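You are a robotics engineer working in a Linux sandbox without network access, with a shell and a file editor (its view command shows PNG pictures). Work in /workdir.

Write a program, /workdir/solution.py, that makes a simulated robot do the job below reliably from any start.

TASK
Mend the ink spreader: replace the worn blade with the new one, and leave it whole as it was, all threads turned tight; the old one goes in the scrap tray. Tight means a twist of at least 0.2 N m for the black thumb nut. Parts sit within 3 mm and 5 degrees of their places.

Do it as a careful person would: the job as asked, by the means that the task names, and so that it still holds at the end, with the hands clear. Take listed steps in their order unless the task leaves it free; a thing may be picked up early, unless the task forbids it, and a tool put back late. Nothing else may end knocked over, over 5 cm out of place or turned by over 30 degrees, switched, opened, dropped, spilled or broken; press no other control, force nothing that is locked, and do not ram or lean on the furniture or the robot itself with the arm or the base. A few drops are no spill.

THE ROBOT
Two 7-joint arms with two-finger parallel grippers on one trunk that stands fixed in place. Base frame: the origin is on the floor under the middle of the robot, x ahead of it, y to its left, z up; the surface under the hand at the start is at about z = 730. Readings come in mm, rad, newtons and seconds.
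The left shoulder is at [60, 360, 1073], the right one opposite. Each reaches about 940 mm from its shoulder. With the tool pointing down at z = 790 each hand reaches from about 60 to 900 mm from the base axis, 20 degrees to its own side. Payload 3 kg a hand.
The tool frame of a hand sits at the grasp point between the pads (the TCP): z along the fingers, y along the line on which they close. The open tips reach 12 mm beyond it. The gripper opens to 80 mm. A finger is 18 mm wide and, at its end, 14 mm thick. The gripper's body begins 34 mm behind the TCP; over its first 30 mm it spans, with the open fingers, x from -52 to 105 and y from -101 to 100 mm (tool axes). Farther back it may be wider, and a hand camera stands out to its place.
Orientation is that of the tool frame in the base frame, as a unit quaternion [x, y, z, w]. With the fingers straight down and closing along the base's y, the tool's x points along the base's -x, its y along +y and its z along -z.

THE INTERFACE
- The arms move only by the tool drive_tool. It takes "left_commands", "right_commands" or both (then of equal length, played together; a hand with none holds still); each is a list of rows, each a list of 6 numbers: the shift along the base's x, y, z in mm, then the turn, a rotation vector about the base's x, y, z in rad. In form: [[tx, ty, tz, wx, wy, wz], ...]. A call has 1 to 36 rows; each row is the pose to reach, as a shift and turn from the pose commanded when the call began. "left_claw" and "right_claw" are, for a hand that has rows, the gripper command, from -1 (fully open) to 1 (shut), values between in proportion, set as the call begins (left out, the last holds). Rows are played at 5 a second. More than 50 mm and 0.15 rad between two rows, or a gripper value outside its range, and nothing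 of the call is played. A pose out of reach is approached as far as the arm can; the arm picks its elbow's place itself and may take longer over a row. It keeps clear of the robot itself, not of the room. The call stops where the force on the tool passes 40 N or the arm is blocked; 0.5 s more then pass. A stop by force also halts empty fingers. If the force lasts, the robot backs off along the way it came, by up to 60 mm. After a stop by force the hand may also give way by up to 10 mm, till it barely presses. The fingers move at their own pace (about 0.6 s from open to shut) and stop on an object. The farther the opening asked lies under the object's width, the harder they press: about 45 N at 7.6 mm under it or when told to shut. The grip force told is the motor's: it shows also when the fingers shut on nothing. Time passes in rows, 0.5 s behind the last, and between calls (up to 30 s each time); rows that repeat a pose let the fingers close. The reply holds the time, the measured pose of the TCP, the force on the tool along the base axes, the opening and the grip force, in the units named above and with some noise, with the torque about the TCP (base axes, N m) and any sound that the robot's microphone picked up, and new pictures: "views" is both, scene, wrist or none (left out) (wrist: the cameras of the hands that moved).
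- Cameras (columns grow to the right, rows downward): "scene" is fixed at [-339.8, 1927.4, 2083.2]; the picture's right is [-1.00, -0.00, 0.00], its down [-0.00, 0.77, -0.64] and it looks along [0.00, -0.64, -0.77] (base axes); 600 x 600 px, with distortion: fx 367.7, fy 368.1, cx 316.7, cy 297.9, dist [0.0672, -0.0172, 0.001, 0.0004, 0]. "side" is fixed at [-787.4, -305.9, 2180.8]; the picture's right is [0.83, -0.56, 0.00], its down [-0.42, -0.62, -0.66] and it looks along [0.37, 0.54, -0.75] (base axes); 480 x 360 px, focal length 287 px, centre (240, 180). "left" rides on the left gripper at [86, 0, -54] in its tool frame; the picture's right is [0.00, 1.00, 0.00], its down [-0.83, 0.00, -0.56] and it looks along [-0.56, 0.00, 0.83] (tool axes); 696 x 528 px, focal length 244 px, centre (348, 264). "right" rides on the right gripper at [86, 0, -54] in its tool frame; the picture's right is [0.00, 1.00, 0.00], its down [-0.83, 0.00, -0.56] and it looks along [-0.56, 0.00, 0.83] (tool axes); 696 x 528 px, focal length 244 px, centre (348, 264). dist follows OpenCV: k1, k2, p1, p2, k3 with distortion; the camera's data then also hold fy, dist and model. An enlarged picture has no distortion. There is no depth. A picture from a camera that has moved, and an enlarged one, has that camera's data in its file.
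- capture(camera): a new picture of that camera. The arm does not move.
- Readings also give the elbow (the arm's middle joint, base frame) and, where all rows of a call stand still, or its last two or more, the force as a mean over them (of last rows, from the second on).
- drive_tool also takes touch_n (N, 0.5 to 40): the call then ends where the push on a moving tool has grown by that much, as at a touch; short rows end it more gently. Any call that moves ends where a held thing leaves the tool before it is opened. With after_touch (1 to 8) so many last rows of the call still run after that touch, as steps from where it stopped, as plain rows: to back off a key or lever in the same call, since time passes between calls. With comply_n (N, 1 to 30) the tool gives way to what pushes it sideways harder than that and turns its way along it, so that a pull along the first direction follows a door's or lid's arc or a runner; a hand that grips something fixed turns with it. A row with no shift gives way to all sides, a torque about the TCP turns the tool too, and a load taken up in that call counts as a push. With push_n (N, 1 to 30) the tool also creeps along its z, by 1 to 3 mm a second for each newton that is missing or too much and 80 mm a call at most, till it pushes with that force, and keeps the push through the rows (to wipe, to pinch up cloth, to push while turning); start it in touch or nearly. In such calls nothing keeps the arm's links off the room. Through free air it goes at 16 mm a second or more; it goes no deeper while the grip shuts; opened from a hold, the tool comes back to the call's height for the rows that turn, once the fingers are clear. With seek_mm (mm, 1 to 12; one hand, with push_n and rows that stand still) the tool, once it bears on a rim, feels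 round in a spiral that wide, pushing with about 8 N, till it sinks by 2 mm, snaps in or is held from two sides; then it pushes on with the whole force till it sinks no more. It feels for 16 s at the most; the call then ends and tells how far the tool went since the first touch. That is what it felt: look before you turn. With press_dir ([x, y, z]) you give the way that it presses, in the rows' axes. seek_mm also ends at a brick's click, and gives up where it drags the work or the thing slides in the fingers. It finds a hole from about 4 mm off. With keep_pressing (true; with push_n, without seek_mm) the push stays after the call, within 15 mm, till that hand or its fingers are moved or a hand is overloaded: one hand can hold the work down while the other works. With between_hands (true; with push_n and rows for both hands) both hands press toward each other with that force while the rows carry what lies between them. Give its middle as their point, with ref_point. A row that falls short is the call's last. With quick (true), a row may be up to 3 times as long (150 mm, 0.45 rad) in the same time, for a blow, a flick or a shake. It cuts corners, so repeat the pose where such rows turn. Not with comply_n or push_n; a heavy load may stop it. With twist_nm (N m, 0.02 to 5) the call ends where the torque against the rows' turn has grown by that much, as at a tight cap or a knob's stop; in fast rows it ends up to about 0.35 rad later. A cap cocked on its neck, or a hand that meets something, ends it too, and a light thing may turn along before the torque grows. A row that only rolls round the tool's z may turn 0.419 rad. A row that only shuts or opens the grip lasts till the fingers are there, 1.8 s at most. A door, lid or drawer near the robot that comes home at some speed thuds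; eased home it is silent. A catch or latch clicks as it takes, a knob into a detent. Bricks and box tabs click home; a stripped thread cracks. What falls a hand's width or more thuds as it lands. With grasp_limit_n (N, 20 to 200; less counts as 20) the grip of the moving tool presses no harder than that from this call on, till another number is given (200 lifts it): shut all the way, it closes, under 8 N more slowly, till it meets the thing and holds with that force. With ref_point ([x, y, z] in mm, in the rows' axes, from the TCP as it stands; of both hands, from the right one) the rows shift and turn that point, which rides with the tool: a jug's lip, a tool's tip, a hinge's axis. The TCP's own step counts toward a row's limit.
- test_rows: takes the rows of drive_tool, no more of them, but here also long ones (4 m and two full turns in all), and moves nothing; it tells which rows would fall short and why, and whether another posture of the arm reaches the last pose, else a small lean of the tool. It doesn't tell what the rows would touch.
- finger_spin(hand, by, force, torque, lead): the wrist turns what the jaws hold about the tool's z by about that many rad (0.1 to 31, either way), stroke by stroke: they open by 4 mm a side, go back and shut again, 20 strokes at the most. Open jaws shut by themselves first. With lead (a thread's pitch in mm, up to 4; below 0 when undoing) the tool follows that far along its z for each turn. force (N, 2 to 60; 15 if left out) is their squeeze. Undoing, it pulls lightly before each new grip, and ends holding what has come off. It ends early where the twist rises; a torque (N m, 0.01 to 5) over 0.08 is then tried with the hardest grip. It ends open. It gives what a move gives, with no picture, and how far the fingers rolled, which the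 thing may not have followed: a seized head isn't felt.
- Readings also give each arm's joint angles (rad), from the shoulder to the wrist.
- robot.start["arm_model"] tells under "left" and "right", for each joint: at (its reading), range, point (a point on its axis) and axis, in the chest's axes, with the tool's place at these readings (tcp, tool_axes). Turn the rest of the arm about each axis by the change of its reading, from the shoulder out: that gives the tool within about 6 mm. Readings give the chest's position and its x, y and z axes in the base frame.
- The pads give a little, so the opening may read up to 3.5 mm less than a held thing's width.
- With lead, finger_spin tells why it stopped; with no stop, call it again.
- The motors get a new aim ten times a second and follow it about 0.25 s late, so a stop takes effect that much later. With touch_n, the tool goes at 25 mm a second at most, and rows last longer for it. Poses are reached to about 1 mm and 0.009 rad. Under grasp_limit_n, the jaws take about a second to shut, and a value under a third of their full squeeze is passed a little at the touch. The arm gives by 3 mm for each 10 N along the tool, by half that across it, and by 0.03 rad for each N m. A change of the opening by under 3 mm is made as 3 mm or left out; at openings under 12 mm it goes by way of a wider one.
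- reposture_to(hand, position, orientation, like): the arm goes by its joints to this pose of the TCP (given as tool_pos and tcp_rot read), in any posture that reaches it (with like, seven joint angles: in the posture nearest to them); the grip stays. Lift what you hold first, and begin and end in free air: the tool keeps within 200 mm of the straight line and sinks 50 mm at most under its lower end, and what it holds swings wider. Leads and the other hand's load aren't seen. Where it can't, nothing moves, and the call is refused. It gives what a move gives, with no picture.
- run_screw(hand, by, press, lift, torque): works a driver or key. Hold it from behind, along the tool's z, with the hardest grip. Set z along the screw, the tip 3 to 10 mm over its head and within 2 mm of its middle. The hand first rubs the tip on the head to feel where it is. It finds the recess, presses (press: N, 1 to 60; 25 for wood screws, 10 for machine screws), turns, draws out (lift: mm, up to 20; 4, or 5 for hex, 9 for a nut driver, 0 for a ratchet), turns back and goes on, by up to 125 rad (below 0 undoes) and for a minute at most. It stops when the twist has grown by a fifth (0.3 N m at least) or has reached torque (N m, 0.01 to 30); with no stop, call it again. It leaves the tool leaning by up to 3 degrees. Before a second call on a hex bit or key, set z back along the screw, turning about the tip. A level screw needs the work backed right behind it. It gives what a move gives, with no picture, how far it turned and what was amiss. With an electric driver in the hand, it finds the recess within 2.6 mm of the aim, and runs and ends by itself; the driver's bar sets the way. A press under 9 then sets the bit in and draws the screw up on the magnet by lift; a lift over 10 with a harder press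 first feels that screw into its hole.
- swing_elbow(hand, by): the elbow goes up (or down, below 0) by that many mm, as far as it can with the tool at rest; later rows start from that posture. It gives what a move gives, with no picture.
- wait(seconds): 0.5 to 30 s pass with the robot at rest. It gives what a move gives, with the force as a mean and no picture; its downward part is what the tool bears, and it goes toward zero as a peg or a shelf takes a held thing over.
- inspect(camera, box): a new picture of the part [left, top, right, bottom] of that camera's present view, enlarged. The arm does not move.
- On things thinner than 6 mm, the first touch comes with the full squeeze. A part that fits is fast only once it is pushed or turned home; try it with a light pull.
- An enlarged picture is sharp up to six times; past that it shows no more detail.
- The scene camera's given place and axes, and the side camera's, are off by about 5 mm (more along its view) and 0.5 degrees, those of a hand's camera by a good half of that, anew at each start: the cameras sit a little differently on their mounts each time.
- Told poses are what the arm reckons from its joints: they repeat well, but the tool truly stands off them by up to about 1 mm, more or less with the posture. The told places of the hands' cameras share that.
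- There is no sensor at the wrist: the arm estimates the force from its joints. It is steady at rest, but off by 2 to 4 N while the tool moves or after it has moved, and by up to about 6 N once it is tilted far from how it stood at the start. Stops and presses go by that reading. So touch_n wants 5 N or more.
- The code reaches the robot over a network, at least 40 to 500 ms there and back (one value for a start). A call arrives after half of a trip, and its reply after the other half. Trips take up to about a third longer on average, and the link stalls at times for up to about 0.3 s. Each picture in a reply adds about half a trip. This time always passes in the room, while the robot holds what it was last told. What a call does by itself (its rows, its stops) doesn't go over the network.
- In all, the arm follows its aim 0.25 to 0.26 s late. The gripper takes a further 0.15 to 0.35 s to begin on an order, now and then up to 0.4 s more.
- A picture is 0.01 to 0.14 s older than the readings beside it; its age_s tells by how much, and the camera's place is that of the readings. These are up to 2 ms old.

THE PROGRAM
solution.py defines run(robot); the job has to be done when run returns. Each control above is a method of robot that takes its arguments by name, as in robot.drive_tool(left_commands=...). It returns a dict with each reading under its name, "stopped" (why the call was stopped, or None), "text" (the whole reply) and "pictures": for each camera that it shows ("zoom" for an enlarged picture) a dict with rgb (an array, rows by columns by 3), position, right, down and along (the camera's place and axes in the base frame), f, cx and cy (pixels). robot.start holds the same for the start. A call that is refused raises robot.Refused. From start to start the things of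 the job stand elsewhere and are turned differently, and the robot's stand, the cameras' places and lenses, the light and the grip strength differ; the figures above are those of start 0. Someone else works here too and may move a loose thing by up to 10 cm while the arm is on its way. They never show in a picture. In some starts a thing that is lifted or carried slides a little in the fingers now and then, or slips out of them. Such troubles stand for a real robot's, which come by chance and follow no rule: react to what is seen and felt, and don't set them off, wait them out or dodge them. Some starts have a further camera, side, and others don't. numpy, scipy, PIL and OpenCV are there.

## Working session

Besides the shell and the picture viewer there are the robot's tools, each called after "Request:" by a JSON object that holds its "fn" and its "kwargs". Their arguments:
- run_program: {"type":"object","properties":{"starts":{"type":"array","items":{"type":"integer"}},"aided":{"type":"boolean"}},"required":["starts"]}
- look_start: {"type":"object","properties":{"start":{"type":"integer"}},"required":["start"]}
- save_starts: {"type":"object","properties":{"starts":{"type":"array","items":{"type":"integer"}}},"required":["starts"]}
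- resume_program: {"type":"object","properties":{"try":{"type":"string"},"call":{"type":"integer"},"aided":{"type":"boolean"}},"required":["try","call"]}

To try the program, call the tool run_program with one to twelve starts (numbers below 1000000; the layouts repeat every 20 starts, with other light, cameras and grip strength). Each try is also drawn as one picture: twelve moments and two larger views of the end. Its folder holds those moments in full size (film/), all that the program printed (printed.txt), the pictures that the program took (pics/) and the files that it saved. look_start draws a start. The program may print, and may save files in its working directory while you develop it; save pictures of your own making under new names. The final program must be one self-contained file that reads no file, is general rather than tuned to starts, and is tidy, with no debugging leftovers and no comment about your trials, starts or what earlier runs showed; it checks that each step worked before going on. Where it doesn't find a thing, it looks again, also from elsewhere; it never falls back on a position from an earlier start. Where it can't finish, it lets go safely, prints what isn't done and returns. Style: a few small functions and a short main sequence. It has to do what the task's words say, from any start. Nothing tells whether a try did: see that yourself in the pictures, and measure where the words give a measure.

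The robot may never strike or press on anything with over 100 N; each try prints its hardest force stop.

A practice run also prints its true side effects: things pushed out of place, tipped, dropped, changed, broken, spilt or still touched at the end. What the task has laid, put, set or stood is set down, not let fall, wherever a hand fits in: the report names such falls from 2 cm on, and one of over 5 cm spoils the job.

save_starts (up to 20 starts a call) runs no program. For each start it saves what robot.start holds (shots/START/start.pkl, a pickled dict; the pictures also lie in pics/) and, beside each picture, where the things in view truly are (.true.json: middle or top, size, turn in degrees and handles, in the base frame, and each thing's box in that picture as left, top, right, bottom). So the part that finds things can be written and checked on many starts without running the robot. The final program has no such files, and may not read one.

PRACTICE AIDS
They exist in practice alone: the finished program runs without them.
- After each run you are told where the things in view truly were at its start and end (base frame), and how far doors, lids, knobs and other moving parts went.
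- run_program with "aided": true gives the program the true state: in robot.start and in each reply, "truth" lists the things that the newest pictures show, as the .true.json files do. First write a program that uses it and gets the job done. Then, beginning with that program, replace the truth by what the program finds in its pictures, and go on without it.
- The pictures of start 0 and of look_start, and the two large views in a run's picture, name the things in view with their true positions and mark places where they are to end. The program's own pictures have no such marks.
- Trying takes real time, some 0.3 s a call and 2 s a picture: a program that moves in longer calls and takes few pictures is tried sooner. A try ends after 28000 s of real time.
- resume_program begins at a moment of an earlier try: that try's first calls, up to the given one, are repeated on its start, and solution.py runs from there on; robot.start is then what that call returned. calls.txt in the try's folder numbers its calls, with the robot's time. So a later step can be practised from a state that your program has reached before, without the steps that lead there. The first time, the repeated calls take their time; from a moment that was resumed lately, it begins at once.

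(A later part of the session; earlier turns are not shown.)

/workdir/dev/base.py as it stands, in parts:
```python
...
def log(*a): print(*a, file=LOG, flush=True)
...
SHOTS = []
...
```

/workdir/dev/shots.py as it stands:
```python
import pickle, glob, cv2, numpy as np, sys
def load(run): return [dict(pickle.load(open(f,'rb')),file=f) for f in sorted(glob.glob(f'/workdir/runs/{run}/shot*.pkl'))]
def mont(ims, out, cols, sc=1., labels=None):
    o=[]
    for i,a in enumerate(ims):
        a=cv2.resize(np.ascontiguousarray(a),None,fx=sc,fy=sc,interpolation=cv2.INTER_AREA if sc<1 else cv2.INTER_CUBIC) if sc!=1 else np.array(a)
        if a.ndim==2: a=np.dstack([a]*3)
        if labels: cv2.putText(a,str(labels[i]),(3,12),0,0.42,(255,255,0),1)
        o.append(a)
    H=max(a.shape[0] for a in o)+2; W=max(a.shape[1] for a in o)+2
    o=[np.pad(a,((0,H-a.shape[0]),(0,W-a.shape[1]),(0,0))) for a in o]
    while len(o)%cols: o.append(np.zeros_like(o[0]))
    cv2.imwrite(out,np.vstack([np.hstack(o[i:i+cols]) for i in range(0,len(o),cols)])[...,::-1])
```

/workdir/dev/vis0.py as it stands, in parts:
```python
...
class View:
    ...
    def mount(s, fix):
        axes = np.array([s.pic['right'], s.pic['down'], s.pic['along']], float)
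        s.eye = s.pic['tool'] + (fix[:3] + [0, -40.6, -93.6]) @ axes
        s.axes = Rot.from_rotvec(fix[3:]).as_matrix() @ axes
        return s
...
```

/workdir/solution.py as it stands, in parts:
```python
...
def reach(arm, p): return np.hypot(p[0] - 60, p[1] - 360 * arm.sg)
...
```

View /workdir/pics/a.png

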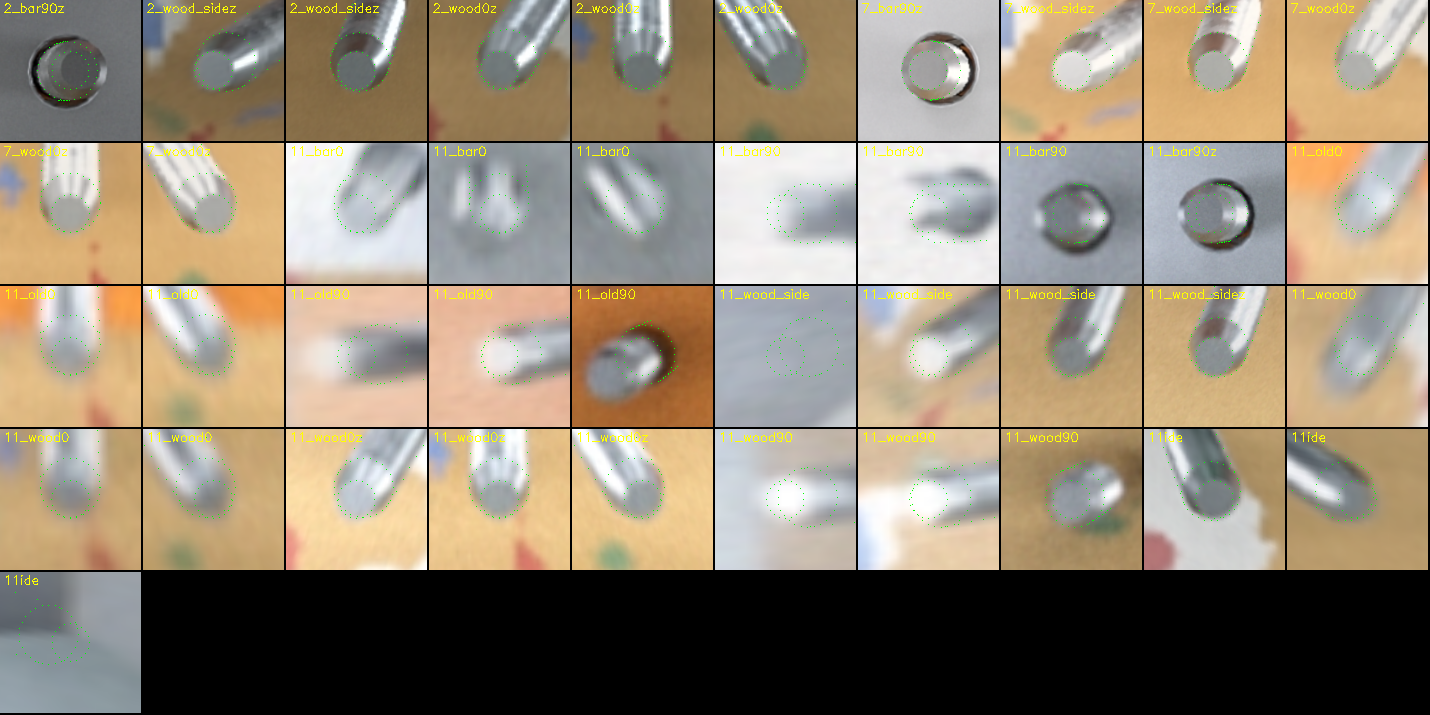

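```bash
cd /workdir; cat > dev/core.py <<'EOF'
"""Replace the blade of the ink spreader (squeegee).

Nuts off, clamp bar off, worn blade into the scrap tray, new blade on, bar on, nuts tight.
Lengths are in mm and angles in degrees, in the base frame.
"""
from collections import namedtuple

import cv2
import numpy as np
from scipy.optimize import least_squares
from scipy.spatial.transform import Rotation
import pickle  # dev
np.set_printoptions(suppress=True, precision=2, linewidth=200)  # dev
LOG = open('log.txt', 'w'); SHOTS = []  # dev
def note(*a): print(*[round(float(x), 2) if isinstance(x, (float, np.floating)) else x for x in a], file=LOG, flush=True)  # dev

UP = np.array([0.0, 0.0, 1.0])

# The robot
TABLE = 730.0       # nominal height of the bench; each hand refines it by touch
TIP = 12.0          # the finger tips reach this far beyond the TCP
REACH = 785.0       # from the shoulder, level, with the tool pointing down
TRAVEL = 88.0       # height of the TCP over the bench at which a load clears the spreader

# The spreader; heights are over the bench
SPACING = 65.0      # between studs
SEAT = 24.0         # the face of the handle on which the blade lies
STUD_TIP = 49.0
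NUT_SEAT = 43.0
NUT_HEIGHT = 15.2
NUT_WIDTH = 28.0
LEAD = 1.0
FREE_TURNS = 4.4    # a nut is still on its thread, and not yet seated, after this many turns
TORQUE = 0.4        # N m, twice what counts as tight
LENGTH = 200.0      # of the bar and the blades
TRAY_SIZE = (245.0, 95.0)
TRAY_RIM, TRAY_FLOOR = 25.0, 4.0

# A strip with three holes. Its middle lies `offset` to the left of the line of holes.
Strip = namedtuple("Strip", "name width thickness offset seat colour")
BAR = Strip("clamp bar", 22.0, 10.0, 0.0, SEAT + 9, None)
WORN = Strip("worn blade", 50.0, 9.0, 13.0, SEAT, "orange")
NEW = Strip("new blade", 50.0, 9.0, 13.0, SEAT, "green")


class Trouble(Exception):
    """A step did not work out."""


def require(condition, complaint):
    if not condition:
        raise Trouble(complaint)


# ---------------------------------------------------------------- geometry

class Row(namedtuple("Row", "middle along")):
    """Three studs, nuts or holes in line: the middle one and the unit direction."""

    def point(self, k):
        return self.middle + k * SPACING * self.along

    @property
    def left(self):
        return unit(np.cross(UP, self.along))

    def at_height(self, z):
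        return Row(at_height(self.middle, z), unit(at_height(self.along, 0)))


def unit(v):
    return v / np.linalg.norm(v)


def at_height(p, z):
    return np.array([p[0], p[1], z], float)


def apart(a, b):
    """Level distance between two points."""
    return float(np.hypot(a[0] - b[0], a[1] - b[1]))


def heading(angle):
    return np.array([np.cos(np.radians(angle)), np.sin(np.radians(angle)), 0.0])


def angle_of(v):
    return float(np.degrees(np.arctan2(v[1], v[0])))


def wrap(angle, middle=0.0):
    return (angle - middle + 180) % 360 - 180 + middle


def about_z(angle):
    return Rotation.from_rotvec(np.radians(angle) * UP)


def down(yaw):
    """Fingers down; the hand camera looks along `yaw`."""
    return about_z(yaw) * Rotation.from_quat([0, 1, 0, 0])


def yaw_of(rot):
    return angle_of(rot.apply([-1, 0, 0]))


def grid(half, step):
    """Level square of offsets; the first index runs along x, the second along y."""
    line = np.arange(-round(half / step), round(half / step) + 1) * step
    return np.stack(np.meshgrid(line, line, [0.0], indexing="ij"), -1)[:, :, 0]


# ---------------------------------------------------------------- vision

class View:
    """A hand camera's picture. `mount` is its offset from the TCP and its turn, in its own axes."""

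    def __init__(self, picture, tcp, mount):
        self.rgb = np.asarray(picture["rgb"], np.float32)
        self.focal = picture["f"]
        self.centre = np.array([picture["cx"], picture["cy"]]) - 0.5
        self.told_axes = np.array([picture[k] for k in ("right", "down", "along")], float)
        self.tcp = tcp
        self.set_mount(mount)

    def set_mount(self, mount):
        self.eye = self.tcp + mount[:3] @ self.told_axes
        self.axes = Rotation.from_rotvec(mount[3:]).as_matrix() @ self.told_axes
        return self

    def project(self, points):
        q = (points - self.eye) @ self.axes.T
        return self.focal * q[..., :2] / np.maximum(q[..., 2:], 1) + self.centre

    def sample(self, image, points):
        return cv2.remap(image, self.project(points).astype(np.float32), None, cv2.INTER_LINEAR)

    def plan(self, points):
        """The colours seen at these points, with the colour cast taken out."""
        pixels = self.rgb[::4, ::4].reshape(-1, 3) + 1
        grey = pixels[np.ptp(pixels, axis=1) < 0.25 * pixels.max(1)]
        cast = np.median(grey / grey.mean(1, keepdims=True), axis=0) if len(grey) > 500 else 1
        return self.sample(self.rgb / np.float32(cast), points)


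def circle(centre, radius, count=32):
    """An outline is an array of (point, tangent) pairs."""
    spokes = np.array([heading(a) for a in np.arange(count) * 360 / count])
    return np.stack([centre + radius * spokes, np.cross(UP, spokes)], 1)


def hole_outline(centre, eye):
    return circle(centre, 3.45)


def ring_outline(centre, eye):
    """The brass bush in the top of a nut."""
    return np.concatenate([circle(centre, 4.8), circle(centre, 2.95)])


def stud_outline(tip, eye):
    """The flat tip of a stud, the near side of its chamfer, and its flanks."""
    toward = unit(at_height(eye - tip, 0))
    shoulder = circle(tip - 2 * UP, 3.0, 24)
    shoulder = shoulder[(shoulder[:, 0] - tip) @ toward > -1]
    flanks = [[tip - depth * UP + side * np.cross(UP, toward), UP]
              for depth in (2.5, 3.5, 4.5, 5.5) for side in (-3, 3)]
    return np.concatenate([circle(tip, 1.8), shoulder, flanks])


def match(view, outline, span):
    """The level shift, up to `span`, that lays the outline on edges in the picture, and its score."""
    image = cv2.GaussianBlur(np.log(view.rgb + 20), (0, 0), 1.0)
    du, dv = cv2.Sobel(image, -1, 1, 0) / 8, cv2.Sobel(image, -1, 0, 1) / 8
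    points = outline[:, 0]
    tangents = view.project(points + 0.1 * outline[:, 1]) - view.project(points)
    tu, tv = (tangents / np.linalg.norm(tangents, axis=1, keepdims=True)).T[..., None]
    best = np.zeros(3)
    for half, step in ((span, max(0.1, span / 60)), (0.3, 0.03)):
        shifts = best + grid(half, step).reshape(-1, 3)
        gu, gv = (view.sample(d, points + shifts[:, None]) for d in (du, dv))
        edge = np.linalg.norm(gu * tv - gv * tu, axis=-1) - np.linalg.norm(gu * tu + gv * tv, axis=-1)
        edge = np.maximum(edge, 0)
        scores = (edge / (edge + 0.05)).mean(1)
        best = shifts[scores.argmax()]
    return best, float(scores.max())


def tint(rgb, colour):
    """How surely each pixel has this colour, from 0 to 1."""
    r, g, b = np.moveaxis(rgb / (rgb.max(-1, keepdims=True) + 15), -1, 0)
    margin = {"green": g - np.maximum(r, b) - 0.11,
              "red": r - g - 1.5 * abs(g - b) - 0.15,
              "orange": np.minimum(r - g - 0.24, g - b - 0.08)}[colour]
    return np.clip(margin / 0.08, 0, 1)


def ring_mean(image, inner, outer):
    radius = np.linalg.norm(grid(outer, 1), axis=-1)
    kernel = np.float32((radius >= inner) & (radius <= outer))
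    return cv2.filter2D(image, -1, kernel / kernel.sum())


def nut_map(rgb):
    """High where a brass ring lies in a colourless disc. One pixel is 1 mm."""
    level = ring_mean(rgb.max(-1), 0, 5) + 20
    brass = ring_mean(rgb[..., :2].min(-1) - rgb[..., 2], 0, 5)
    return (brass - 1.5 * ring_mean(np.ptp(rgb, axis=-1), 7, 11)) / level


def hole_map(rgb, colour):
    """High where a dark spot lies in a face of this colour (None: bare metal). One pixel is 1 mm."""
    level = np.log(rgb.max(-1) + 20)
    dark = ring_mean(level, 5, 8) - ring_mean(level, 0, 2.5)
    if colour:
        return dark * ring_mean(tint(rgb, colour), 5, 8)
    chroma = ring_mean(np.ptp(rgb, axis=-1) / (rgb.max(-1) + 15), 4, 8)
    return dark * np.clip((0.25 - chroma) / 0.1, 0, 1) * (rgb.max(-1) > 0)


def find_row(spots, points):
    """The best three evenly spaced peaks of a map, and the lowest of their values."""
    wide = cv2.dilate(spots, np.ones((7, 7), np.uint8))
    peaks = np.argwhere((spots == wide) & (spots > 0.02))
    peaks = peaks[np.argsort(-spots[tuple(peaks.T)])[:40]]
    best = None, 0.0
    for a in peaks:
        for b in peaks:
            if abs(np.linalg.norm(b - a) - 2 * SPACING) < 8:
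                score = min(spots[tuple(a)], spots[tuple(b)], wide[tuple((a + b) // 2)])
                if score > best[1]:
                    p, q = points[tuple(a)], points[tuple(b)]
                    best = Row((p + q) / 2, unit(q - p)), float(score)
    return best


def find_oblong(view, near, half, size, colour):
    """Middle and direction of the best oblong of this colour in the plane of `near`, and its score."""
    points = near + grid(half, 2)
    mask = tint(view.plan(points), colour)
    offsets = grid(size[0] / 2 + 24, 2)

    def score(angle):
        beyond = np.maximum(abs(offsets @ heading(angle)) - size[0] / 2,
                            abs(offsets @ heading(angle + 90)) - size[1] / 2)
        inside = np.clip(0.5 - beyond / 2, 0, 1)
        border = np.clip((14 - beyond) / 2, 0, 1) - inside
        result = cv2.filter2D(mask, -1, np.float32(inside / inside.sum() - 0.6 * border / border.sum()),
                              borderType=cv2.BORDER_CONSTANT)
        return float(result.max()), angle, points[result >= result.max() - 0.003].mean(0)

    rough = max((score(a) for a in range(0, 180, 6)), key=lambda s: s[0])[1]
    value, angle, middle = max((score(rough + a) for a in np.arange(-5, 5.1, 0.5)), key=lambda s: s[0])
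    return Row(middle, heading(angle)), value


def fit_row(sightings, guess, loose):
    """The row whose points lie on the sighted rays {k: (eye, point)}; `loose` is the doubt in its height."""
    def row(x):
        return Row(x[:3], unit(guess.along + (x[3] * guess.left + x[4] * UP) / SPACING))

    def errors(x):
        misses = [np.cross(row(x).point(k) - eye, unit(p - eye)) / 0.1 for k, (eye, p) in sightings.items()]
        return np.r_[np.concatenate(misses), (x[2] - guess.middle[2]) / loose, x[4] / loose]

    fit = least_squares(errors, np.r_[guess.middle, 0, 0])
    return row(fit.x), float(np.abs(fit.fun).max())


# ---------------------------------------------------------------- one arm

class Arm:
    def __init__(self, robot, side):
        self.robot, self.side = robot, side
        self.sign = 1 if side == "left" else -1
        self.shoulder = np.array([60.0, 360.0 * self.sign, 0.0])
        self.table = TABLE
        self.studs = None
        self.read(robot.start)
        picture = robot.start["pictures"][side]
        axes = np.array([picture[k] for k in ("right", "down", "along")])
        self.mount = np.r_[axes @ (picture["position"] - self.pos), 0, 0, 0]
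        self.view = View(picture, self.pos, self.mount)

    def read(self, reply):
        self.pos = np.array(reply[self.side + "_tool_pos"], float)
        self.rot = Rotation.from_quat(reply[self.side + "_tcp_rot"])
        self.yaw = wrap(yaw_of(self.rot), self.sign * np.degrees(reply[self.side + "_joint angles"][6] - 0.3))
        self.width = reply[self.side + "_grip_width"]
        self.force = np.array(reply[self.side + "_contact_force"], float)
        self.stopped = reply["stopped"]
        self.reply = reply  # dev

    def show(self, tag):  # dev
        r = self.reply  # dev
        note(tag, self.side[0], 't', r['t'], self.pos, 'yaw', self.yaw, 'w', self.width, 'F', self.force, 'Tz', r[self.side + '_wrist_torque'][2], 'q', np.round(r[self.side + '_joint angles'], 1)[[0, 2, 3, 6]], (self.stopped or '')[:90], [l for l in r['text'].split('\n') if not l.startswith(('left', 'right', 'chest', 't:', 'stopped'))] or '')  # dev

    def reaches(self, p):
        return apart(p, self.shoulder) <= REACH

    def within_reach(self, p, margin=25):
        """The nearest point to `p` that is comfortably within reach."""
        excess = max(0, apart(p, self.shoulder) - REACH + margin)
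        return p - excess * unit(at_height(p - self.shoulder, 0))

    def along(self, row):
        """The orientation with the jaws across a row and the camera on this arm's own side."""
        return down(angle_of(-self.sign * row.along))

    def play(self, rows, **options):
        options[self.side + "_commands"] = np.array(rows, float).tolist()
        self.read(self.robot.drive_tool(**options))
        if self.stopped: self.show('   STOP')  # dev

    def move(self, pos, rot=None, step=30.0, share=1.0, **options):
        """Go straight to a pose (or a share of the way); tell whether the move ran to its end."""
        shift, turn, lean = pos - self.pos, 0.0, np.zeros(3)
        if rot is not None:
            turn = wrap(yaw_of(rot), -85 * self.sign) - self.yaw
            lean = (about_z(-turn) * rot * self.rot.inv()).as_rotvec()
        count = int(max(np.linalg.norm(shift) / step, abs(turn) / 7.5, np.linalg.norm(lean) / 0.03)) + 1
        rows = [np.r_[k * shift, (about_z(k * turn) * Rotation.from_rotvec(k * lean)).as_rotvec()]
                for k in share * np.r_[1:count + 1, count] / count]
        self.play(rows[:36], **options)
        if count > 35 and not self.stopped:
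            return self.move(pos, rot, step, **options)
        return not self.stopped

    def go(self, pos, rot=None, step=30.0):
        require(self.move(pos, rot, step) and np.linalg.norm(pos - self.pos) < 5, "a move was stopped short")

    def rise(self, height=TRAVEL):
        if self.pos[2] < self.table + height - 3:
            self.go(at_height(self.pos, self.table + height), step=15)

    def travel(self, pos, rot=None):
        """Up, across and down."""
        self.rise()
        over = at_height(pos, max(pos[2], self.table + TRAVEL))
        self.go(over, rot)
        if over[2] > pos[2]:
            self.go(pos, step=15)

    def settle(self, pos, rot):
        """Work off the last fraction of a millimetre."""
        for _ in range(8):
            if apart(pos, self.pos) < 0.3 and (rot * self.rot.inv()).magnitude() < 0.006:
                break
            require(self.move(pos, rot, share=0.5), "a move was stopped short")

    def lower(self, z, force=6.0):
        """Straight down until it touches or gets to `z`; tell whether it touched."""
        return not self.move(at_height(self.pos, z), step=3, touch_n=force)

    def jaws(self, opening):
        self.play([np.zeros(6)], **{self.side + "_claw": float(np.clip(1 - opening / 40, -1, 1))})

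    def holds(self, width):
        return width - 4 < self.width < width + 2.5

    def roll(self, angle, **options):
        """Turn about the tool's own axis, counter-clockwise as seen from above."""
        axis = -self.rot.apply(UP)
        count = int(abs(angle) / 23) + 1
        self.play([np.r_[0, 0, 0, axis * np.radians(angle) * k / count] for k in range(1, count + 1)], **options)

    def spin(self, by, **options):
        self.read(self.robot.finger_spin(hand=self.side, by=by, **options))
        self.show('  spin')  # dev
        return self.stopped or ""

    def home(self):
        if apart(self.pos, (400, 420 * self.sign)) > 10:
            self.rise(150)
            self.go(np.array([400, 420 * self.sign, self.table + 290]), down(0), step=45)

    def look(self):
        self.view = View(self.robot.capture(camera=self.side)["pictures"][self.side], self.pos, self.mount)
        self.keep(self.view, 'look')  # dev
        return self.view

    def keep(self, view, tag, **more):  # dev
        SHOTS.append(tag); pickle.dump(dict(rgb=view.rgb.astype(np.uint8), f=view.focal, cx=view.centre[0] + .5, cy=view.centre[1] + .5, right=view.told_axes[0], down=view.told_axes[1], along=view.told_axes[2], tool=view.tcp, mount=self.mount, table=self.table, side=self.side, tag=tag, t=self.reply['t'], **more), open('shot%03d.pkl' % len(SHOTS), 'wb'))  # dev

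    def sight(self, outline, guess, span):
        """Find a small feature near `guess` in an enlarged picture: (eye, point), score."""
        spread = self.rot * self.view_rot.inv() if False else None  # dev
        corners = guess + grid(span + 6, span + 6).reshape(-1, 3)
        pixels = self.project(corners)
        full = np.array(self.view.rgb.shape[1::-1], float)
        size = full * np.clip((np.ptp(pixels, axis=0) / full).max(), 1 / 6, 1)
        corner = np.clip((pixels.min(0) + pixels.max(0) - size) / 2, 0, full - size)
        box = [int(v) for v in np.r_[corner, corner + size]]
        view = View(self.robot.inspect(camera=self.side, box=box)["pictures"]["zoom"], self.pos, self.mount)
        shift, score = match(view, outline(guess, view.eye), span)
        self.keep(view, outline.__name__, guess=guess, span=span)  # dev
        note('    sight', len(SHOTS), outline.__name__, guess, shift[:2], score)  # dev
        return (view.eye, guess + shift), score

    def project(self, points):
        """Where points appear in the hand camera now, without taking a picture."""
        return self.rest_view.project(self.rest_rot.apply(self.rot.inv().apply(points - self.pos)) + self.rest_view.tcp)
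EOF
python3 - <<'EOF'
s=open('/workdir/dev/core.py').read()
s=s.replace("""        self.view = View(picture, self.pos, self.mount)

    def read""","""        self.first_view, self.first_rot = View(picture, self.pos, self.mount), self.rot

    def read""")
s=s.replace("""        self.view = View(self.robot.capture(camera=self.side)["pictures"][self.side], self.pos, self.mount)
        self.keep(self.view, 'look')  # dev
        return self.view
""","""        view = View(self.robot.capture(camera=self.side)["pictures"][self.side], self.pos, self.mount)
        self.keep(view, 'look')  # dev
        return view
""")
s=s.replace("        spread = self.rot * self.view_rot.inv() if False else None  # dev\n","")
s=s.replace("self.view.rgb.shape","self.first_view.rgb.shape")
s=s.replace("""        return self.rest_view.project(self.rest_rot.apply(self.rot.inv().apply(points - self.pos)) + self.rest_view.tcp)
""","""        view = self.first_view.set_mount(self.mount)
        return view.project(view.tcp + (self.first_rot * self.rot.inv()).apply(points - self.pos))
""")
open('/workdir/dev/core.py','w').write(s)
EOF
cat > dev/t5.py <<'EOF'
import sys,json,glob,os; sys.path.insert(0,'/workdir/dev'); os.chdir('/tmp')
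from shots import *; from core import *
import time
# survey on the start pictures
for i in range(20):
    s=pickle.load(open(f'/workdir/shots/{i}/start.pkl','rb')); T={}
    for f in glob.glob(f'/workdir/shots/{i}/pics/*.true.json'):
        for t in json.load(open(f))['things']: T[t['name']]=t
    o=[]
    for h in ('left','right'):
        p=s['pictures'][h]; ax=np.array([p[k] for k in('right','down','along')]); tcp=np.array(s[h+'_tool_pos'])
        v=View(p,tcp,np.r_[ax@(p['position']-tcp),0,0,0])
        P=np.array([650,0,788.])+grid(330,1); t0=time.time()
        row,sc=find_row(nut_map(v.plan(P)),P)
        o.append('row %s %.2f'%('-' if row is None else '%.0f'%apart(row.middle,T['long clamp bar']['centre']),sc))
        for n,size,z,c in (('new blade',(200,50),738,'green'),('scrap tray',(245,95),750,'red')):
            r,sc=find_oblong(v,np.array([650,0,z]),480,size,c)
            o.append('%s %.0f %.0f %.2f'%(c[0],apart(r.middle,T[n]['centre']),(angle_of(r.along)-T[n]['yaw']-(90 if c=='red' else 0)+90)%180-90,sc))
    print(i,*[x.ljust(16) for x in o],round(time.time()-t0,1))
EOF
python3 dev/t5.py
```

```text
0 row 13 0.13      g 14 -2 0.79     r 10 0 0.81      row 5 0.11       g 1 -0 0.96      r 2 0 0.74       1.2
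1 row 4 0.18       g 9 0 0.85       r 4 0 0.83       row 7 0.13       g 4 0 0.95       r 4 -0 0.71      1.1
2 row 5 0.19       g 6 -4 0.83      r 8 -0 0.86      row 6 0.10       g 5 0 0.96       r 8 0 0.71       1.1
3 row - 0.00       g 437 -29 0.32   r 46 1 0.59      row 11 0.20      g 2 -0 0.72      r 270 -69 0.08   1.1
4 row 4 0.06       g 4 2 0.77       r 2 -0 0.88      row 0 0.20       g 0 0 0.92       r 89 52 0.37     1.1
5 row - 0.00       g 9 0 0.89       r 8 1 0.83       row 3 0.11       g 2 0 0.93       r 24 0 0.74      1.1
6 row 8 0.22       g 378 -90 0.42   r 3 -0 0.84      row 5 0.05       g 2 0 0.97       r 26 -0 0.70     1.1
7 row - 0.00       g 12 -2 0.83     r 3 0 0.85       row 4 0.14       g 4 0 0.96       r 18 0 0.72      1.1
8 row 6 0.18       g 9 -0 0.87      r 4 0 0.87       row 3 0.15       g 2 0 0.94       r 49 32 0.62     1.1
9 row 3 0.07       g 596 -12 0.48   r 3 -0 0.86      row 3 0.17       g 2 0 0.92       r 23 0 0.65      1.0
10 row 6 0.18       g 6 0 0.96       r 2 0 0.90       row 2 0.22       g 5 4 0.86       r 75 50 0.50     1.1
11 row 5 0.08       g 1 0 0.89       r 4 0 0.85       row 5 0.18       g 1 0 0.95       r 31 0 0.70      1.1
12 row 4 0.20       g 2 0 0.93       r 3 0 0.89       row 2 0.17       g 2 0 0.95       r 7 8 0.73       1.0
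13 row 4 0.04       g 10 1 0.83      r 4 0 0.85       row 4 0.18       g 4 0 0.91       r 20 0 0.69      1.1
14 row - 0.00       g 12 0 0.72      r 10 -0 0.87     row 4 0.15       g 4 0 0.95       r 41 28 0.67     1.1
15 row 5 0.17       g 12 -1 0.66     r 3 0 0.88       row 4 0.19       g 4 0 0.96       r 30 -0 0.53     1.1
16 row 2 0.06       g 336 52 0.40    r 7 -1 0.83      row 2 0.20       g 1 -0 0.95      r 58 59 0.46     1.0
17 row 3 0.09       g 4 0 0.89       r 4 -0 0.90      row 3 0.19       g 3 0 0.92       r 88 66 0.31     1.2
18 row 2 0.13       g 6 1 0.83       r 4 0 0.88       row 2 0.08       g 3 -2 0.85      r 14 0 0.75      1.2
19 row 3 0.19       g 2 -1 0.87      r 4 -0 0.85      row 3 0.13       g 2 0 0.92       r 9 -1 0.70      1.2
```

```bash
cd /workdir; ls; ls dev; wc -l dev/*.py; cat dev/core.py
```

```text
dev
pics
runs
shots
solution.py
start0
base.py
core.py
fix.pkl
mont.py
shots.py
t1.py
t2.py
t3.py
t4.py
t5.py
vis0.py
   54 dev/base.py
  404 dev/core.py
   12 dev/mont.py
   13 dev/shots.py
   25 dev/t1.py
   13 dev/t2.py
   23 dev/t3.py
   23 dev/t4.py
   19 dev/t5.py
   46 dev/vis0.py
  632 total
"""Replace the blade of the ink spreader (squeegee).

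Nuts off, clamp bar off, worn blade into the scrap tray, new blade on, bar on, nuts tight.
Lengths are in mm and angles in degrees, in the base frame.
"""
from collections import namedtuple

import cv2
import numpy as np
from scipy.optimize import least_squares
from scipy.spatial.transform import Rotation
import pickle  # dev
np.set_printoptions(suppress=True, precision=2, linewidth=200)  # dev
LOG = open('log.txt', 'w'); SHOTS = []  # dev
def note(*a): print(*[round(float(x), 2) if isinstance(x, (float, np.floating)) else x for x in a], file=LOG, flush=True)  # dev

UP = np.array([0.0, 0.0, 1.0])

# The robot
TABLE = 730.0       # nominal height of the bench; each hand refines it by touch
TIP = 12.0          # the finger tips reach this far beyond the TCP
REACH = 785.0       # from the shoulder, level, with the tool pointing down
TRAVEL = 88.0       # height of the TCP over the bench at which a load clears the spreader

# The spreader; heights are over the bench
SPACING = 65.0      # between studs
SEAT = 24.0         # the face of the handle on which the blade lies
STUD_TIP = 49.0
NUT_SEAT = 43.0
NUT_HEIGHT = 15.2
NUT_WIDTH = 28.0
LEAD = 1.0
FREE_TURNS = 4.4    # a nut is still on its thread, and not yet seated, after this many turns
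TORQUE = 0.4        # N m, twice what counts as tight
LENGTH = 200.0      # of the bar and the blades
TRAY_SIZE = (245.0, 95.0)
TRAY_RIM, TRAY_FLOOR = 25.0, 4.0

# A strip with three holes. Its middle lies `offset` to the left of the line of holes.
Strip = namedtuple("Strip", "name width thickness offset seat colour")
BAR = Strip("clamp bar", 22.0, 10.0, 0.0, SEAT + 9, None)
WORN = Strip("worn blade", 50.0, 9.0, 13.0, SEAT, "orange")
NEW = Strip("new blade", 50.0, 9.0, 13.0, SEAT, "green")


class Trouble(Exception):
    """A step did not work out."""


def require(condition, complaint):
    if not condition:
        raise Trouble(complaint)


# ---------------------------------------------------------------- geometry

class Row(namedtuple("Row", "middle along")):
    """Three studs, nuts or holes in line: the middle one and the unit direction."""

    def point(self, k):
        return self.middle + k * SPACING * self.along

    @property
    def left(self):
        return unit(np.cross(UP, self.along))

    def at_height(self, z):
        return Row(at_height(self.middle, z), unit(at_height(self.along, 0)))


def unit(v):
    return v / np.linalg.norm(v)


def at_height(p, z):
    return np.array([p[0], p[1], z], float)


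def apart(a, b):
    """Level distance between two points."""
    return float(np.hypot(a[0] - b[0], a[1] - b[1]))


def heading(angle):
    return np.array([np.cos(np.radians(angle)), np.sin(np.radians(angle)), 0.0])


def angle_of(v):
    return float(np.degrees(np.arctan2(v[1], v[0])))


def wrap(angle, middle=0.0):
    return (angle - middle + 180) % 360 - 180 + middle


def about_z(angle):
    return Rotation.from_rotvec(np.radians(angle) * UP)


def down(yaw):
    """Fingers down; the hand camera looks along `yaw`."""
    return about_z(yaw) * Rotation.from_quat([0, 1, 0, 0])


def yaw_of(rot):
    return angle_of(rot.apply([-1, 0, 0]))


def grid(half, step):
    """Level square of offsets; the first index runs along x, the second along y."""
    line = np.arange(-round(half / step), round(half / step) + 1) * step
    return np.stack(np.meshgrid(line, line, [0.0], indexing="ij"), -1)[:, :, 0]


# ---------------------------------------------------------------- vision

class View:
    """A hand camera's picture. `mount` is its offset from the TCP and its turn, in its own axes."""

    def __init__(self, picture, tcp, mount):
        self.rgb = np.asarray(picture["rgb"], np.float32)
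        self.focal = picture["f"]
        self.centre = np.array([picture["cx"], picture["cy"]]) - 0.5
        self.told_axes = np.array([picture[k] for k in ("right", "down", "along")], float)
        self.tcp = tcp
        self.set_mount(mount)

    def set_mount(self, mount):
        self.eye = self.tcp + mount[:3] @ self.told_axes
        self.axes = Rotation.from_rotvec(mount[3:]).as_matrix() @ self.told_axes
        return self

    def project(self, points):
        q = (points - self.eye) @ self.axes.T
        return self.focal * q[..., :2] / np.maximum(q[..., 2:], 1) + self.centre

    def sample(self, image, points):
        return cv2.remap(image, self.project(points).astype(np.float32), None, cv2.INTER_LINEAR)

    def plan(self, points):
        """The colours seen at these points, with the colour cast taken out."""
        pixels = self.rgb[::4, ::4].reshape(-1, 3) + 1
        grey = pixels[np.ptp(pixels, axis=1) < 0.25 * pixels.max(1)]
        cast = np.median(grey / grey.mean(1, keepdims=True), axis=0) if len(grey) > 500 else 1
        return self.sample(self.rgb / np.float32(cast), points)


def circle(centre, radius, count=32):
    """An outline is an array of (point, tangent) pairs."""
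    spokes = np.array([heading(a) for a in np.arange(count) * 360 / count])
    return np.stack([centre + radius * spokes, np.cross(UP, spokes)], 1)


def hole_outline(centre, eye):
    return circle(centre, 3.45)


def ring_outline(centre, eye):
    """The brass bush in the top of a nut."""
    return np.concatenate([circle(centre, 4.8), circle(centre, 2.95)])


def stud_outline(tip, eye):
    """The flat tip of a stud, the near side of its chamfer, and its flanks."""
    toward = unit(at_height(eye - tip, 0))
    shoulder = circle(tip - 2 * UP, 3.0, 24)
    shoulder = shoulder[(shoulder[:, 0] - tip) @ toward > -1]
    flanks = [[tip - depth * UP + side * np.cross(UP, toward), UP]
              for depth in (2.5, 3.5, 4.5, 5.5) for side in (-3, 3)]
    return np.concatenate([circle(tip, 1.8), shoulder, flanks])


def match(view, outline, span):
    """The level shift, up to `span`, that lays the outline on edges in the picture, and its score."""
    image = cv2.GaussianBlur(np.log(view.rgb + 20), (0, 0), 1.0)
    du, dv = cv2.Sobel(image, -1, 1, 0) / 8, cv2.Sobel(image, -1, 0, 1) / 8
    points = outline[:, 0]
    tangents = view.project(points + 0.1 * outline[:, 1]) - view.project(points)
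    tu, tv = (tangents / np.linalg.norm(tangents, axis=1, keepdims=True)).T[..., None]
    best = np.zeros(3)
    for half, step in ((span, max(0.1, span / 60)), (0.3, 0.03)):
        shifts = best + grid(half, step).reshape(-1, 3)
        gu, gv = (view.sample(d, points + shifts[:, None]) for d in (du, dv))
        edge = np.linalg.norm(gu * tv - gv * tu, axis=-1) - np.linalg.norm(gu * tu + gv * tv, axis=-1)
        edge = np.maximum(edge, 0)
        scores = (edge / (edge + 0.05)).mean(1)
        best = shifts[scores.argmax()]
    return best, float(scores.max())


def tint(rgb, colour):
    """How surely each pixel has this colour, from 0 to 1."""
    r, g, b = np.moveaxis(rgb / (rgb.max(-1, keepdims=True) + 15), -1, 0)
    margin = {"green": g - np.maximum(r, b) - 0.11,
              "red": r - g - 1.5 * abs(g - b) - 0.15,
              "orange": np.minimum(r - g - 0.24, g - b - 0.08)}[colour]
    return np.clip(margin / 0.08, 0, 1)


def ring_mean(image, inner, outer):
    radius = np.linalg.norm(grid(outer, 1), axis=-1)
    kernel = np.float32((radius >= inner) & (radius <= outer))
    return cv2.filter2D(image, -1, kernel / kernel.sum())


def nut_map(rgb):
    """High where a brass ring lies in a colourless disc. One pixel is 1 mm."""
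    level = ring_mean(rgb.max(-1), 0, 5) + 20
    brass = ring_mean(rgb[..., :2].min(-1) - rgb[..., 2], 0, 5)
    return (brass - 1.5 * ring_mean(np.ptp(rgb, axis=-1), 7, 11)) / level


def hole_map(rgb, colour):
    """High where a dark spot lies in a face of this colour (None: bare metal). One pixel is 1 mm."""
    level = np.log(rgb.max(-1) + 20)
    dark = ring_mean(level, 5, 8) - ring_mean(level, 0, 2.5)
    if colour:
        return dark * ring_mean(tint(rgb, colour), 5, 8)
    chroma = ring_mean(np.ptp(rgb, axis=-1) / (rgb.max(-1) + 15), 4, 8)
    return dark * np.clip((0.25 - chroma) / 0.1, 0, 1) * (rgb.max(-1) > 0)


def find_row(spots, points):
    """The best three evenly spaced peaks of a map, and the lowest of their values."""
    wide = cv2.dilate(spots, np.ones((7, 7), np.uint8))
    peaks = np.argwhere((spots == wide) & (spots > 0.02))
    peaks = peaks[np.argsort(-spots[tuple(peaks.T)])[:40]]
    best = None, 0.0
    for a in peaks:
        for b in peaks:
            if abs(np.linalg.norm(b - a) - 2 * SPACING) < 8:
                score = min(spots[tuple(a)], spots[tuple(b)], wide[tuple((a + b) // 2)])
                if score > best[1]:
                    p, q = points[tuple(a)], points[tuple(b)]
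                    best = Row((p + q) / 2, unit(q - p)), float(score)
    return best


def find_oblong(view, near, half, size, colour):
    """Middle and direction of the best oblong of this colour in the plane of `near`, and its score."""
    points = near + grid(half, 2)
    mask = tint(view.plan(points), colour)
    offsets = grid(size[0] / 2 + 24, 2)

    def score(angle):
        beyond = np.maximum(abs(offsets @ heading(angle)) - size[0] / 2,
                            abs(offsets @ heading(angle + 90)) - size[1] / 2)
        inside = np.clip(0.5 - beyond / 2, 0, 1)
        border = np.clip((14 - beyond) / 2, 0, 1) - inside
        result = cv2.filter2D(mask, -1, np.float32(inside / inside.sum() - 0.6 * border / border.sum()),
                              borderType=cv2.BORDER_CONSTANT)
        return float(result.max()), angle, points[result >= result.max() - 0.003].mean(0)

    rough = max((score(a) for a in range(0, 180, 6)), key=lambda s: s[0])[1]
    value, angle, middle = max((score(rough + a) for a in np.arange(-5, 5.1, 0.5)), key=lambda s: s[0])
    return Row(middle, heading(angle)), value


def fit_row(sightings, guess, loose):
    """The row whose points lie on the sighted rays {k: (eye, point)}; `loose` is the doubt in its height."""
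    def row(x):
        return Row(x[:3], unit(guess.along + (x[3] * guess.left + x[4] * UP) / SPACING))

    def errors(x):
        misses = [np.cross(row(x).point(k) - eye, unit(p - eye)) / 0.1 for k, (eye, p) in sightings.items()]
        return np.r_[np.concatenate(misses), (x[2] - guess.middle[2]) / loose, x[4] / loose]

    fit = least_squares(errors, np.r_[guess.middle, 0, 0])
    return row(fit.x), float(np.abs(fit.fun).max())


# ---------------------------------------------------------------- one arm

class Arm:
    def __init__(self, robot, side):
        self.robot, self.side = robot, side
        self.sign = 1 if side == "left" else -1
        self.shoulder = np.array([60.0, 360.0 * self.sign, 0.0])
        self.table = TABLE
        self.studs = None
        self.read(robot.start)
        picture = robot.start["pictures"][side]
        axes = np.array([picture[k] for k in ("right", "down", "along")])
        self.mount = np.r_[axes @ (picture["position"] - self.pos), 0, 0, 0]
        self.first_view, self.first_rot = View(picture, self.pos, self.mount), self.rot

    def read(self, reply):
        self.pos = np.array(reply[self.side + "_tool_pos"], float)
        self.rot = Rotation.from_quat(reply[self.side + "_tcp_rot"])
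        self.yaw = wrap(yaw_of(self.rot), self.sign * np.degrees(reply[self.side + "_joint angles"][6] - 0.3))
        self.width = reply[self.side + "_grip_width"]
        self.force = np.array(reply[self.side + "_contact_force"], float)
        self.stopped = reply["stopped"]
        self.reply = reply  # dev

    def show(self, tag):  # dev
        r = self.reply  # dev
        note(tag, self.side[0], 't', r['t'], self.pos, 'yaw', self.yaw, 'w', self.width, 'F', self.force, 'Tz', r[self.side + '_wrist_torque'][2], 'q', np.round(r[self.side + '_joint angles'], 1)[[0, 2, 3, 6]], (self.stopped or '')[:90], [l for l in r['text'].split('\n') if not l.startswith(('left', 'right', 'chest', 't:', 'stopped'))] or '')  # dev

    def reaches(self, p):
        return apart(p, self.shoulder) <= REACH

    def within_reach(self, p, margin=25):
        """The nearest point to `p` that is comfortably within reach."""
        excess = max(0, apart(p, self.shoulder) - REACH + margin)
        return p - excess * unit(at_height(p - self.shoulder, 0))

    def along(self, row):
        """The orientation with the jaws across a row and the camera on this arm's own side."""
        return down(angle_of(-self.sign * row.along))

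    def play(self, rows, **options):
        options[self.side + "_commands"] = np.array(rows, float).tolist()
        self.read(self.robot.drive_tool(**options))
        if self.stopped: self.show('   STOP')  # dev

    def move(self, pos, rot=None, step=30.0, share=1.0, **options):
        """Go straight to a pose (or a share of the way); tell whether the move ran to its end."""
        shift, turn, lean = pos - self.pos, 0.0, np.zeros(3)
        if rot is not None:
            turn = wrap(yaw_of(rot), -85 * self.sign) - self.yaw
            lean = (about_z(-turn) * rot * self.rot.inv()).as_rotvec()
        count = int(max(np.linalg.norm(shift) / step, abs(turn) / 7.5, np.linalg.norm(lean) / 0.03)) + 1
        rows = [np.r_[k * shift, (about_z(k * turn) * Rotation.from_rotvec(k * lean)).as_rotvec()]
                for k in share * np.r_[1:count + 1, count] / count]
        self.play(rows[:36], **options)
        if count > 35 and not self.stopped:
            return self.move(pos, rot, step, **options)
        return not self.stopped

    def go(self, pos, rot=None, step=30.0):
        require(self.move(pos, rot, step) and np.linalg.norm(pos - self.pos) < 5, "a move was stopped short")

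    def rise(self, height=TRAVEL):
        if self.pos[2] < self.table + height - 3:
            self.go(at_height(self.pos, self.table + height), step=15)

    def travel(self, pos, rot=None):
        """Up, across and down."""
        self.rise()
        over = at_height(pos, max(pos[2], self.table + TRAVEL))
        self.go(over, rot)
        if over[2] > pos[2]:
            self.go(pos, step=15)

    def settle(self, pos, rot):
        """Work off the last fraction of a millimetre."""
        for _ in range(8):
            if apart(pos, self.pos) < 0.3 and (rot * self.rot.inv()).magnitude() < 0.006:
                break
            require(self.move(pos, rot, share=0.5), "a move was stopped short")

    def lower(self, z, force=6.0):
        """Straight down until it touches or gets to `z`; tell whether it touched."""
        return not self.move(at_height(self.pos, z), step=3, touch_n=force)

    def jaws(self, opening):
        self.play([np.zeros(6)], **{self.side + "_claw": float(np.clip(1 - opening / 40, -1, 1))})

    def holds(self, width):
        return width - 4 < self.width < width + 2.5

    def roll(self, angle, **options):
        """Turn about the tool's own axis, counter-clockwise as seen from above."""
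        axis = -self.rot.apply(UP)
        count = int(abs(angle) / 23) + 1
        self.play([np.r_[0, 0, 0, axis * np.radians(angle) * k / count] for k in range(1, count + 1)], **options)

    def spin(self, by, **options):
        self.read(self.robot.finger_spin(hand=self.side, by=by, **options))
        self.show('  spin')  # dev
        return self.stopped or ""

    def home(self):
        if apart(self.pos, (400, 420 * self.sign)) > 10:
            self.rise(150)
            self.go(np.array([400, 420 * self.sign, self.table + 290]), down(0), step=45)

    def look(self):
        view = View(self.robot.capture(camera=self.side)["pictures"][self.side], self.pos, self.mount)
        self.keep(view, 'look')  # dev
        return view

    def keep(self, view, tag, **more):  # dev
        SHOTS.append(tag); pickle.dump(dict(rgb=view.rgb.astype(np.uint8), f=view.focal, cx=view.centre[0] + .5, cy=view.centre[1] + .5, right=view.told_axes[0], down=view.told_axes[1], along=view.told_axes[2], tool=view.tcp, mount=self.mount, table=self.table, side=self.side, tag=tag, t=self.reply['t'], **more), open('shot%03d.pkl' % len(SHOTS), 'wb'))  # dev

    def sight(self, outline, guess, span):
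        """Find a small feature near `guess` in an enlarged picture: (eye, point), score."""
        corners = guess + grid(span + 6, span + 6).reshape(-1, 3)
        pixels = self.project(corners)
        full = np.array(self.first_view.rgb.shape[1::-1], float)
        size = full * np.clip((np.ptp(pixels, axis=0) / full).max(), 1 / 6, 1)
        corner = np.clip((pixels.min(0) + pixels.max(0) - size) / 2, 0, full - size)
        box = [int(v) for v in np.r_[corner, corner + size]]
        view = View(self.robot.inspect(camera=self.side, box=box)["pictures"]["zoom"], self.pos, self.mount)
        shift, score = match(view, outline(guess, view.eye), span)
        self.keep(view, outline.__name__, guess=guess, span=span)  # dev
        note('    sight', len(SHOTS), outline.__name__, guess, shift[:2], score)  # dev
        return (view.eye, guess + shift), score

    def project(self, points):
        """Where points appear in the hand camera now, without taking a picture."""
        view = self.first_view.set_mount(self.mount)
        return view.project(view.tcp + (self.first_rot * self.rot.inv()).apply(points - self.pos))
```

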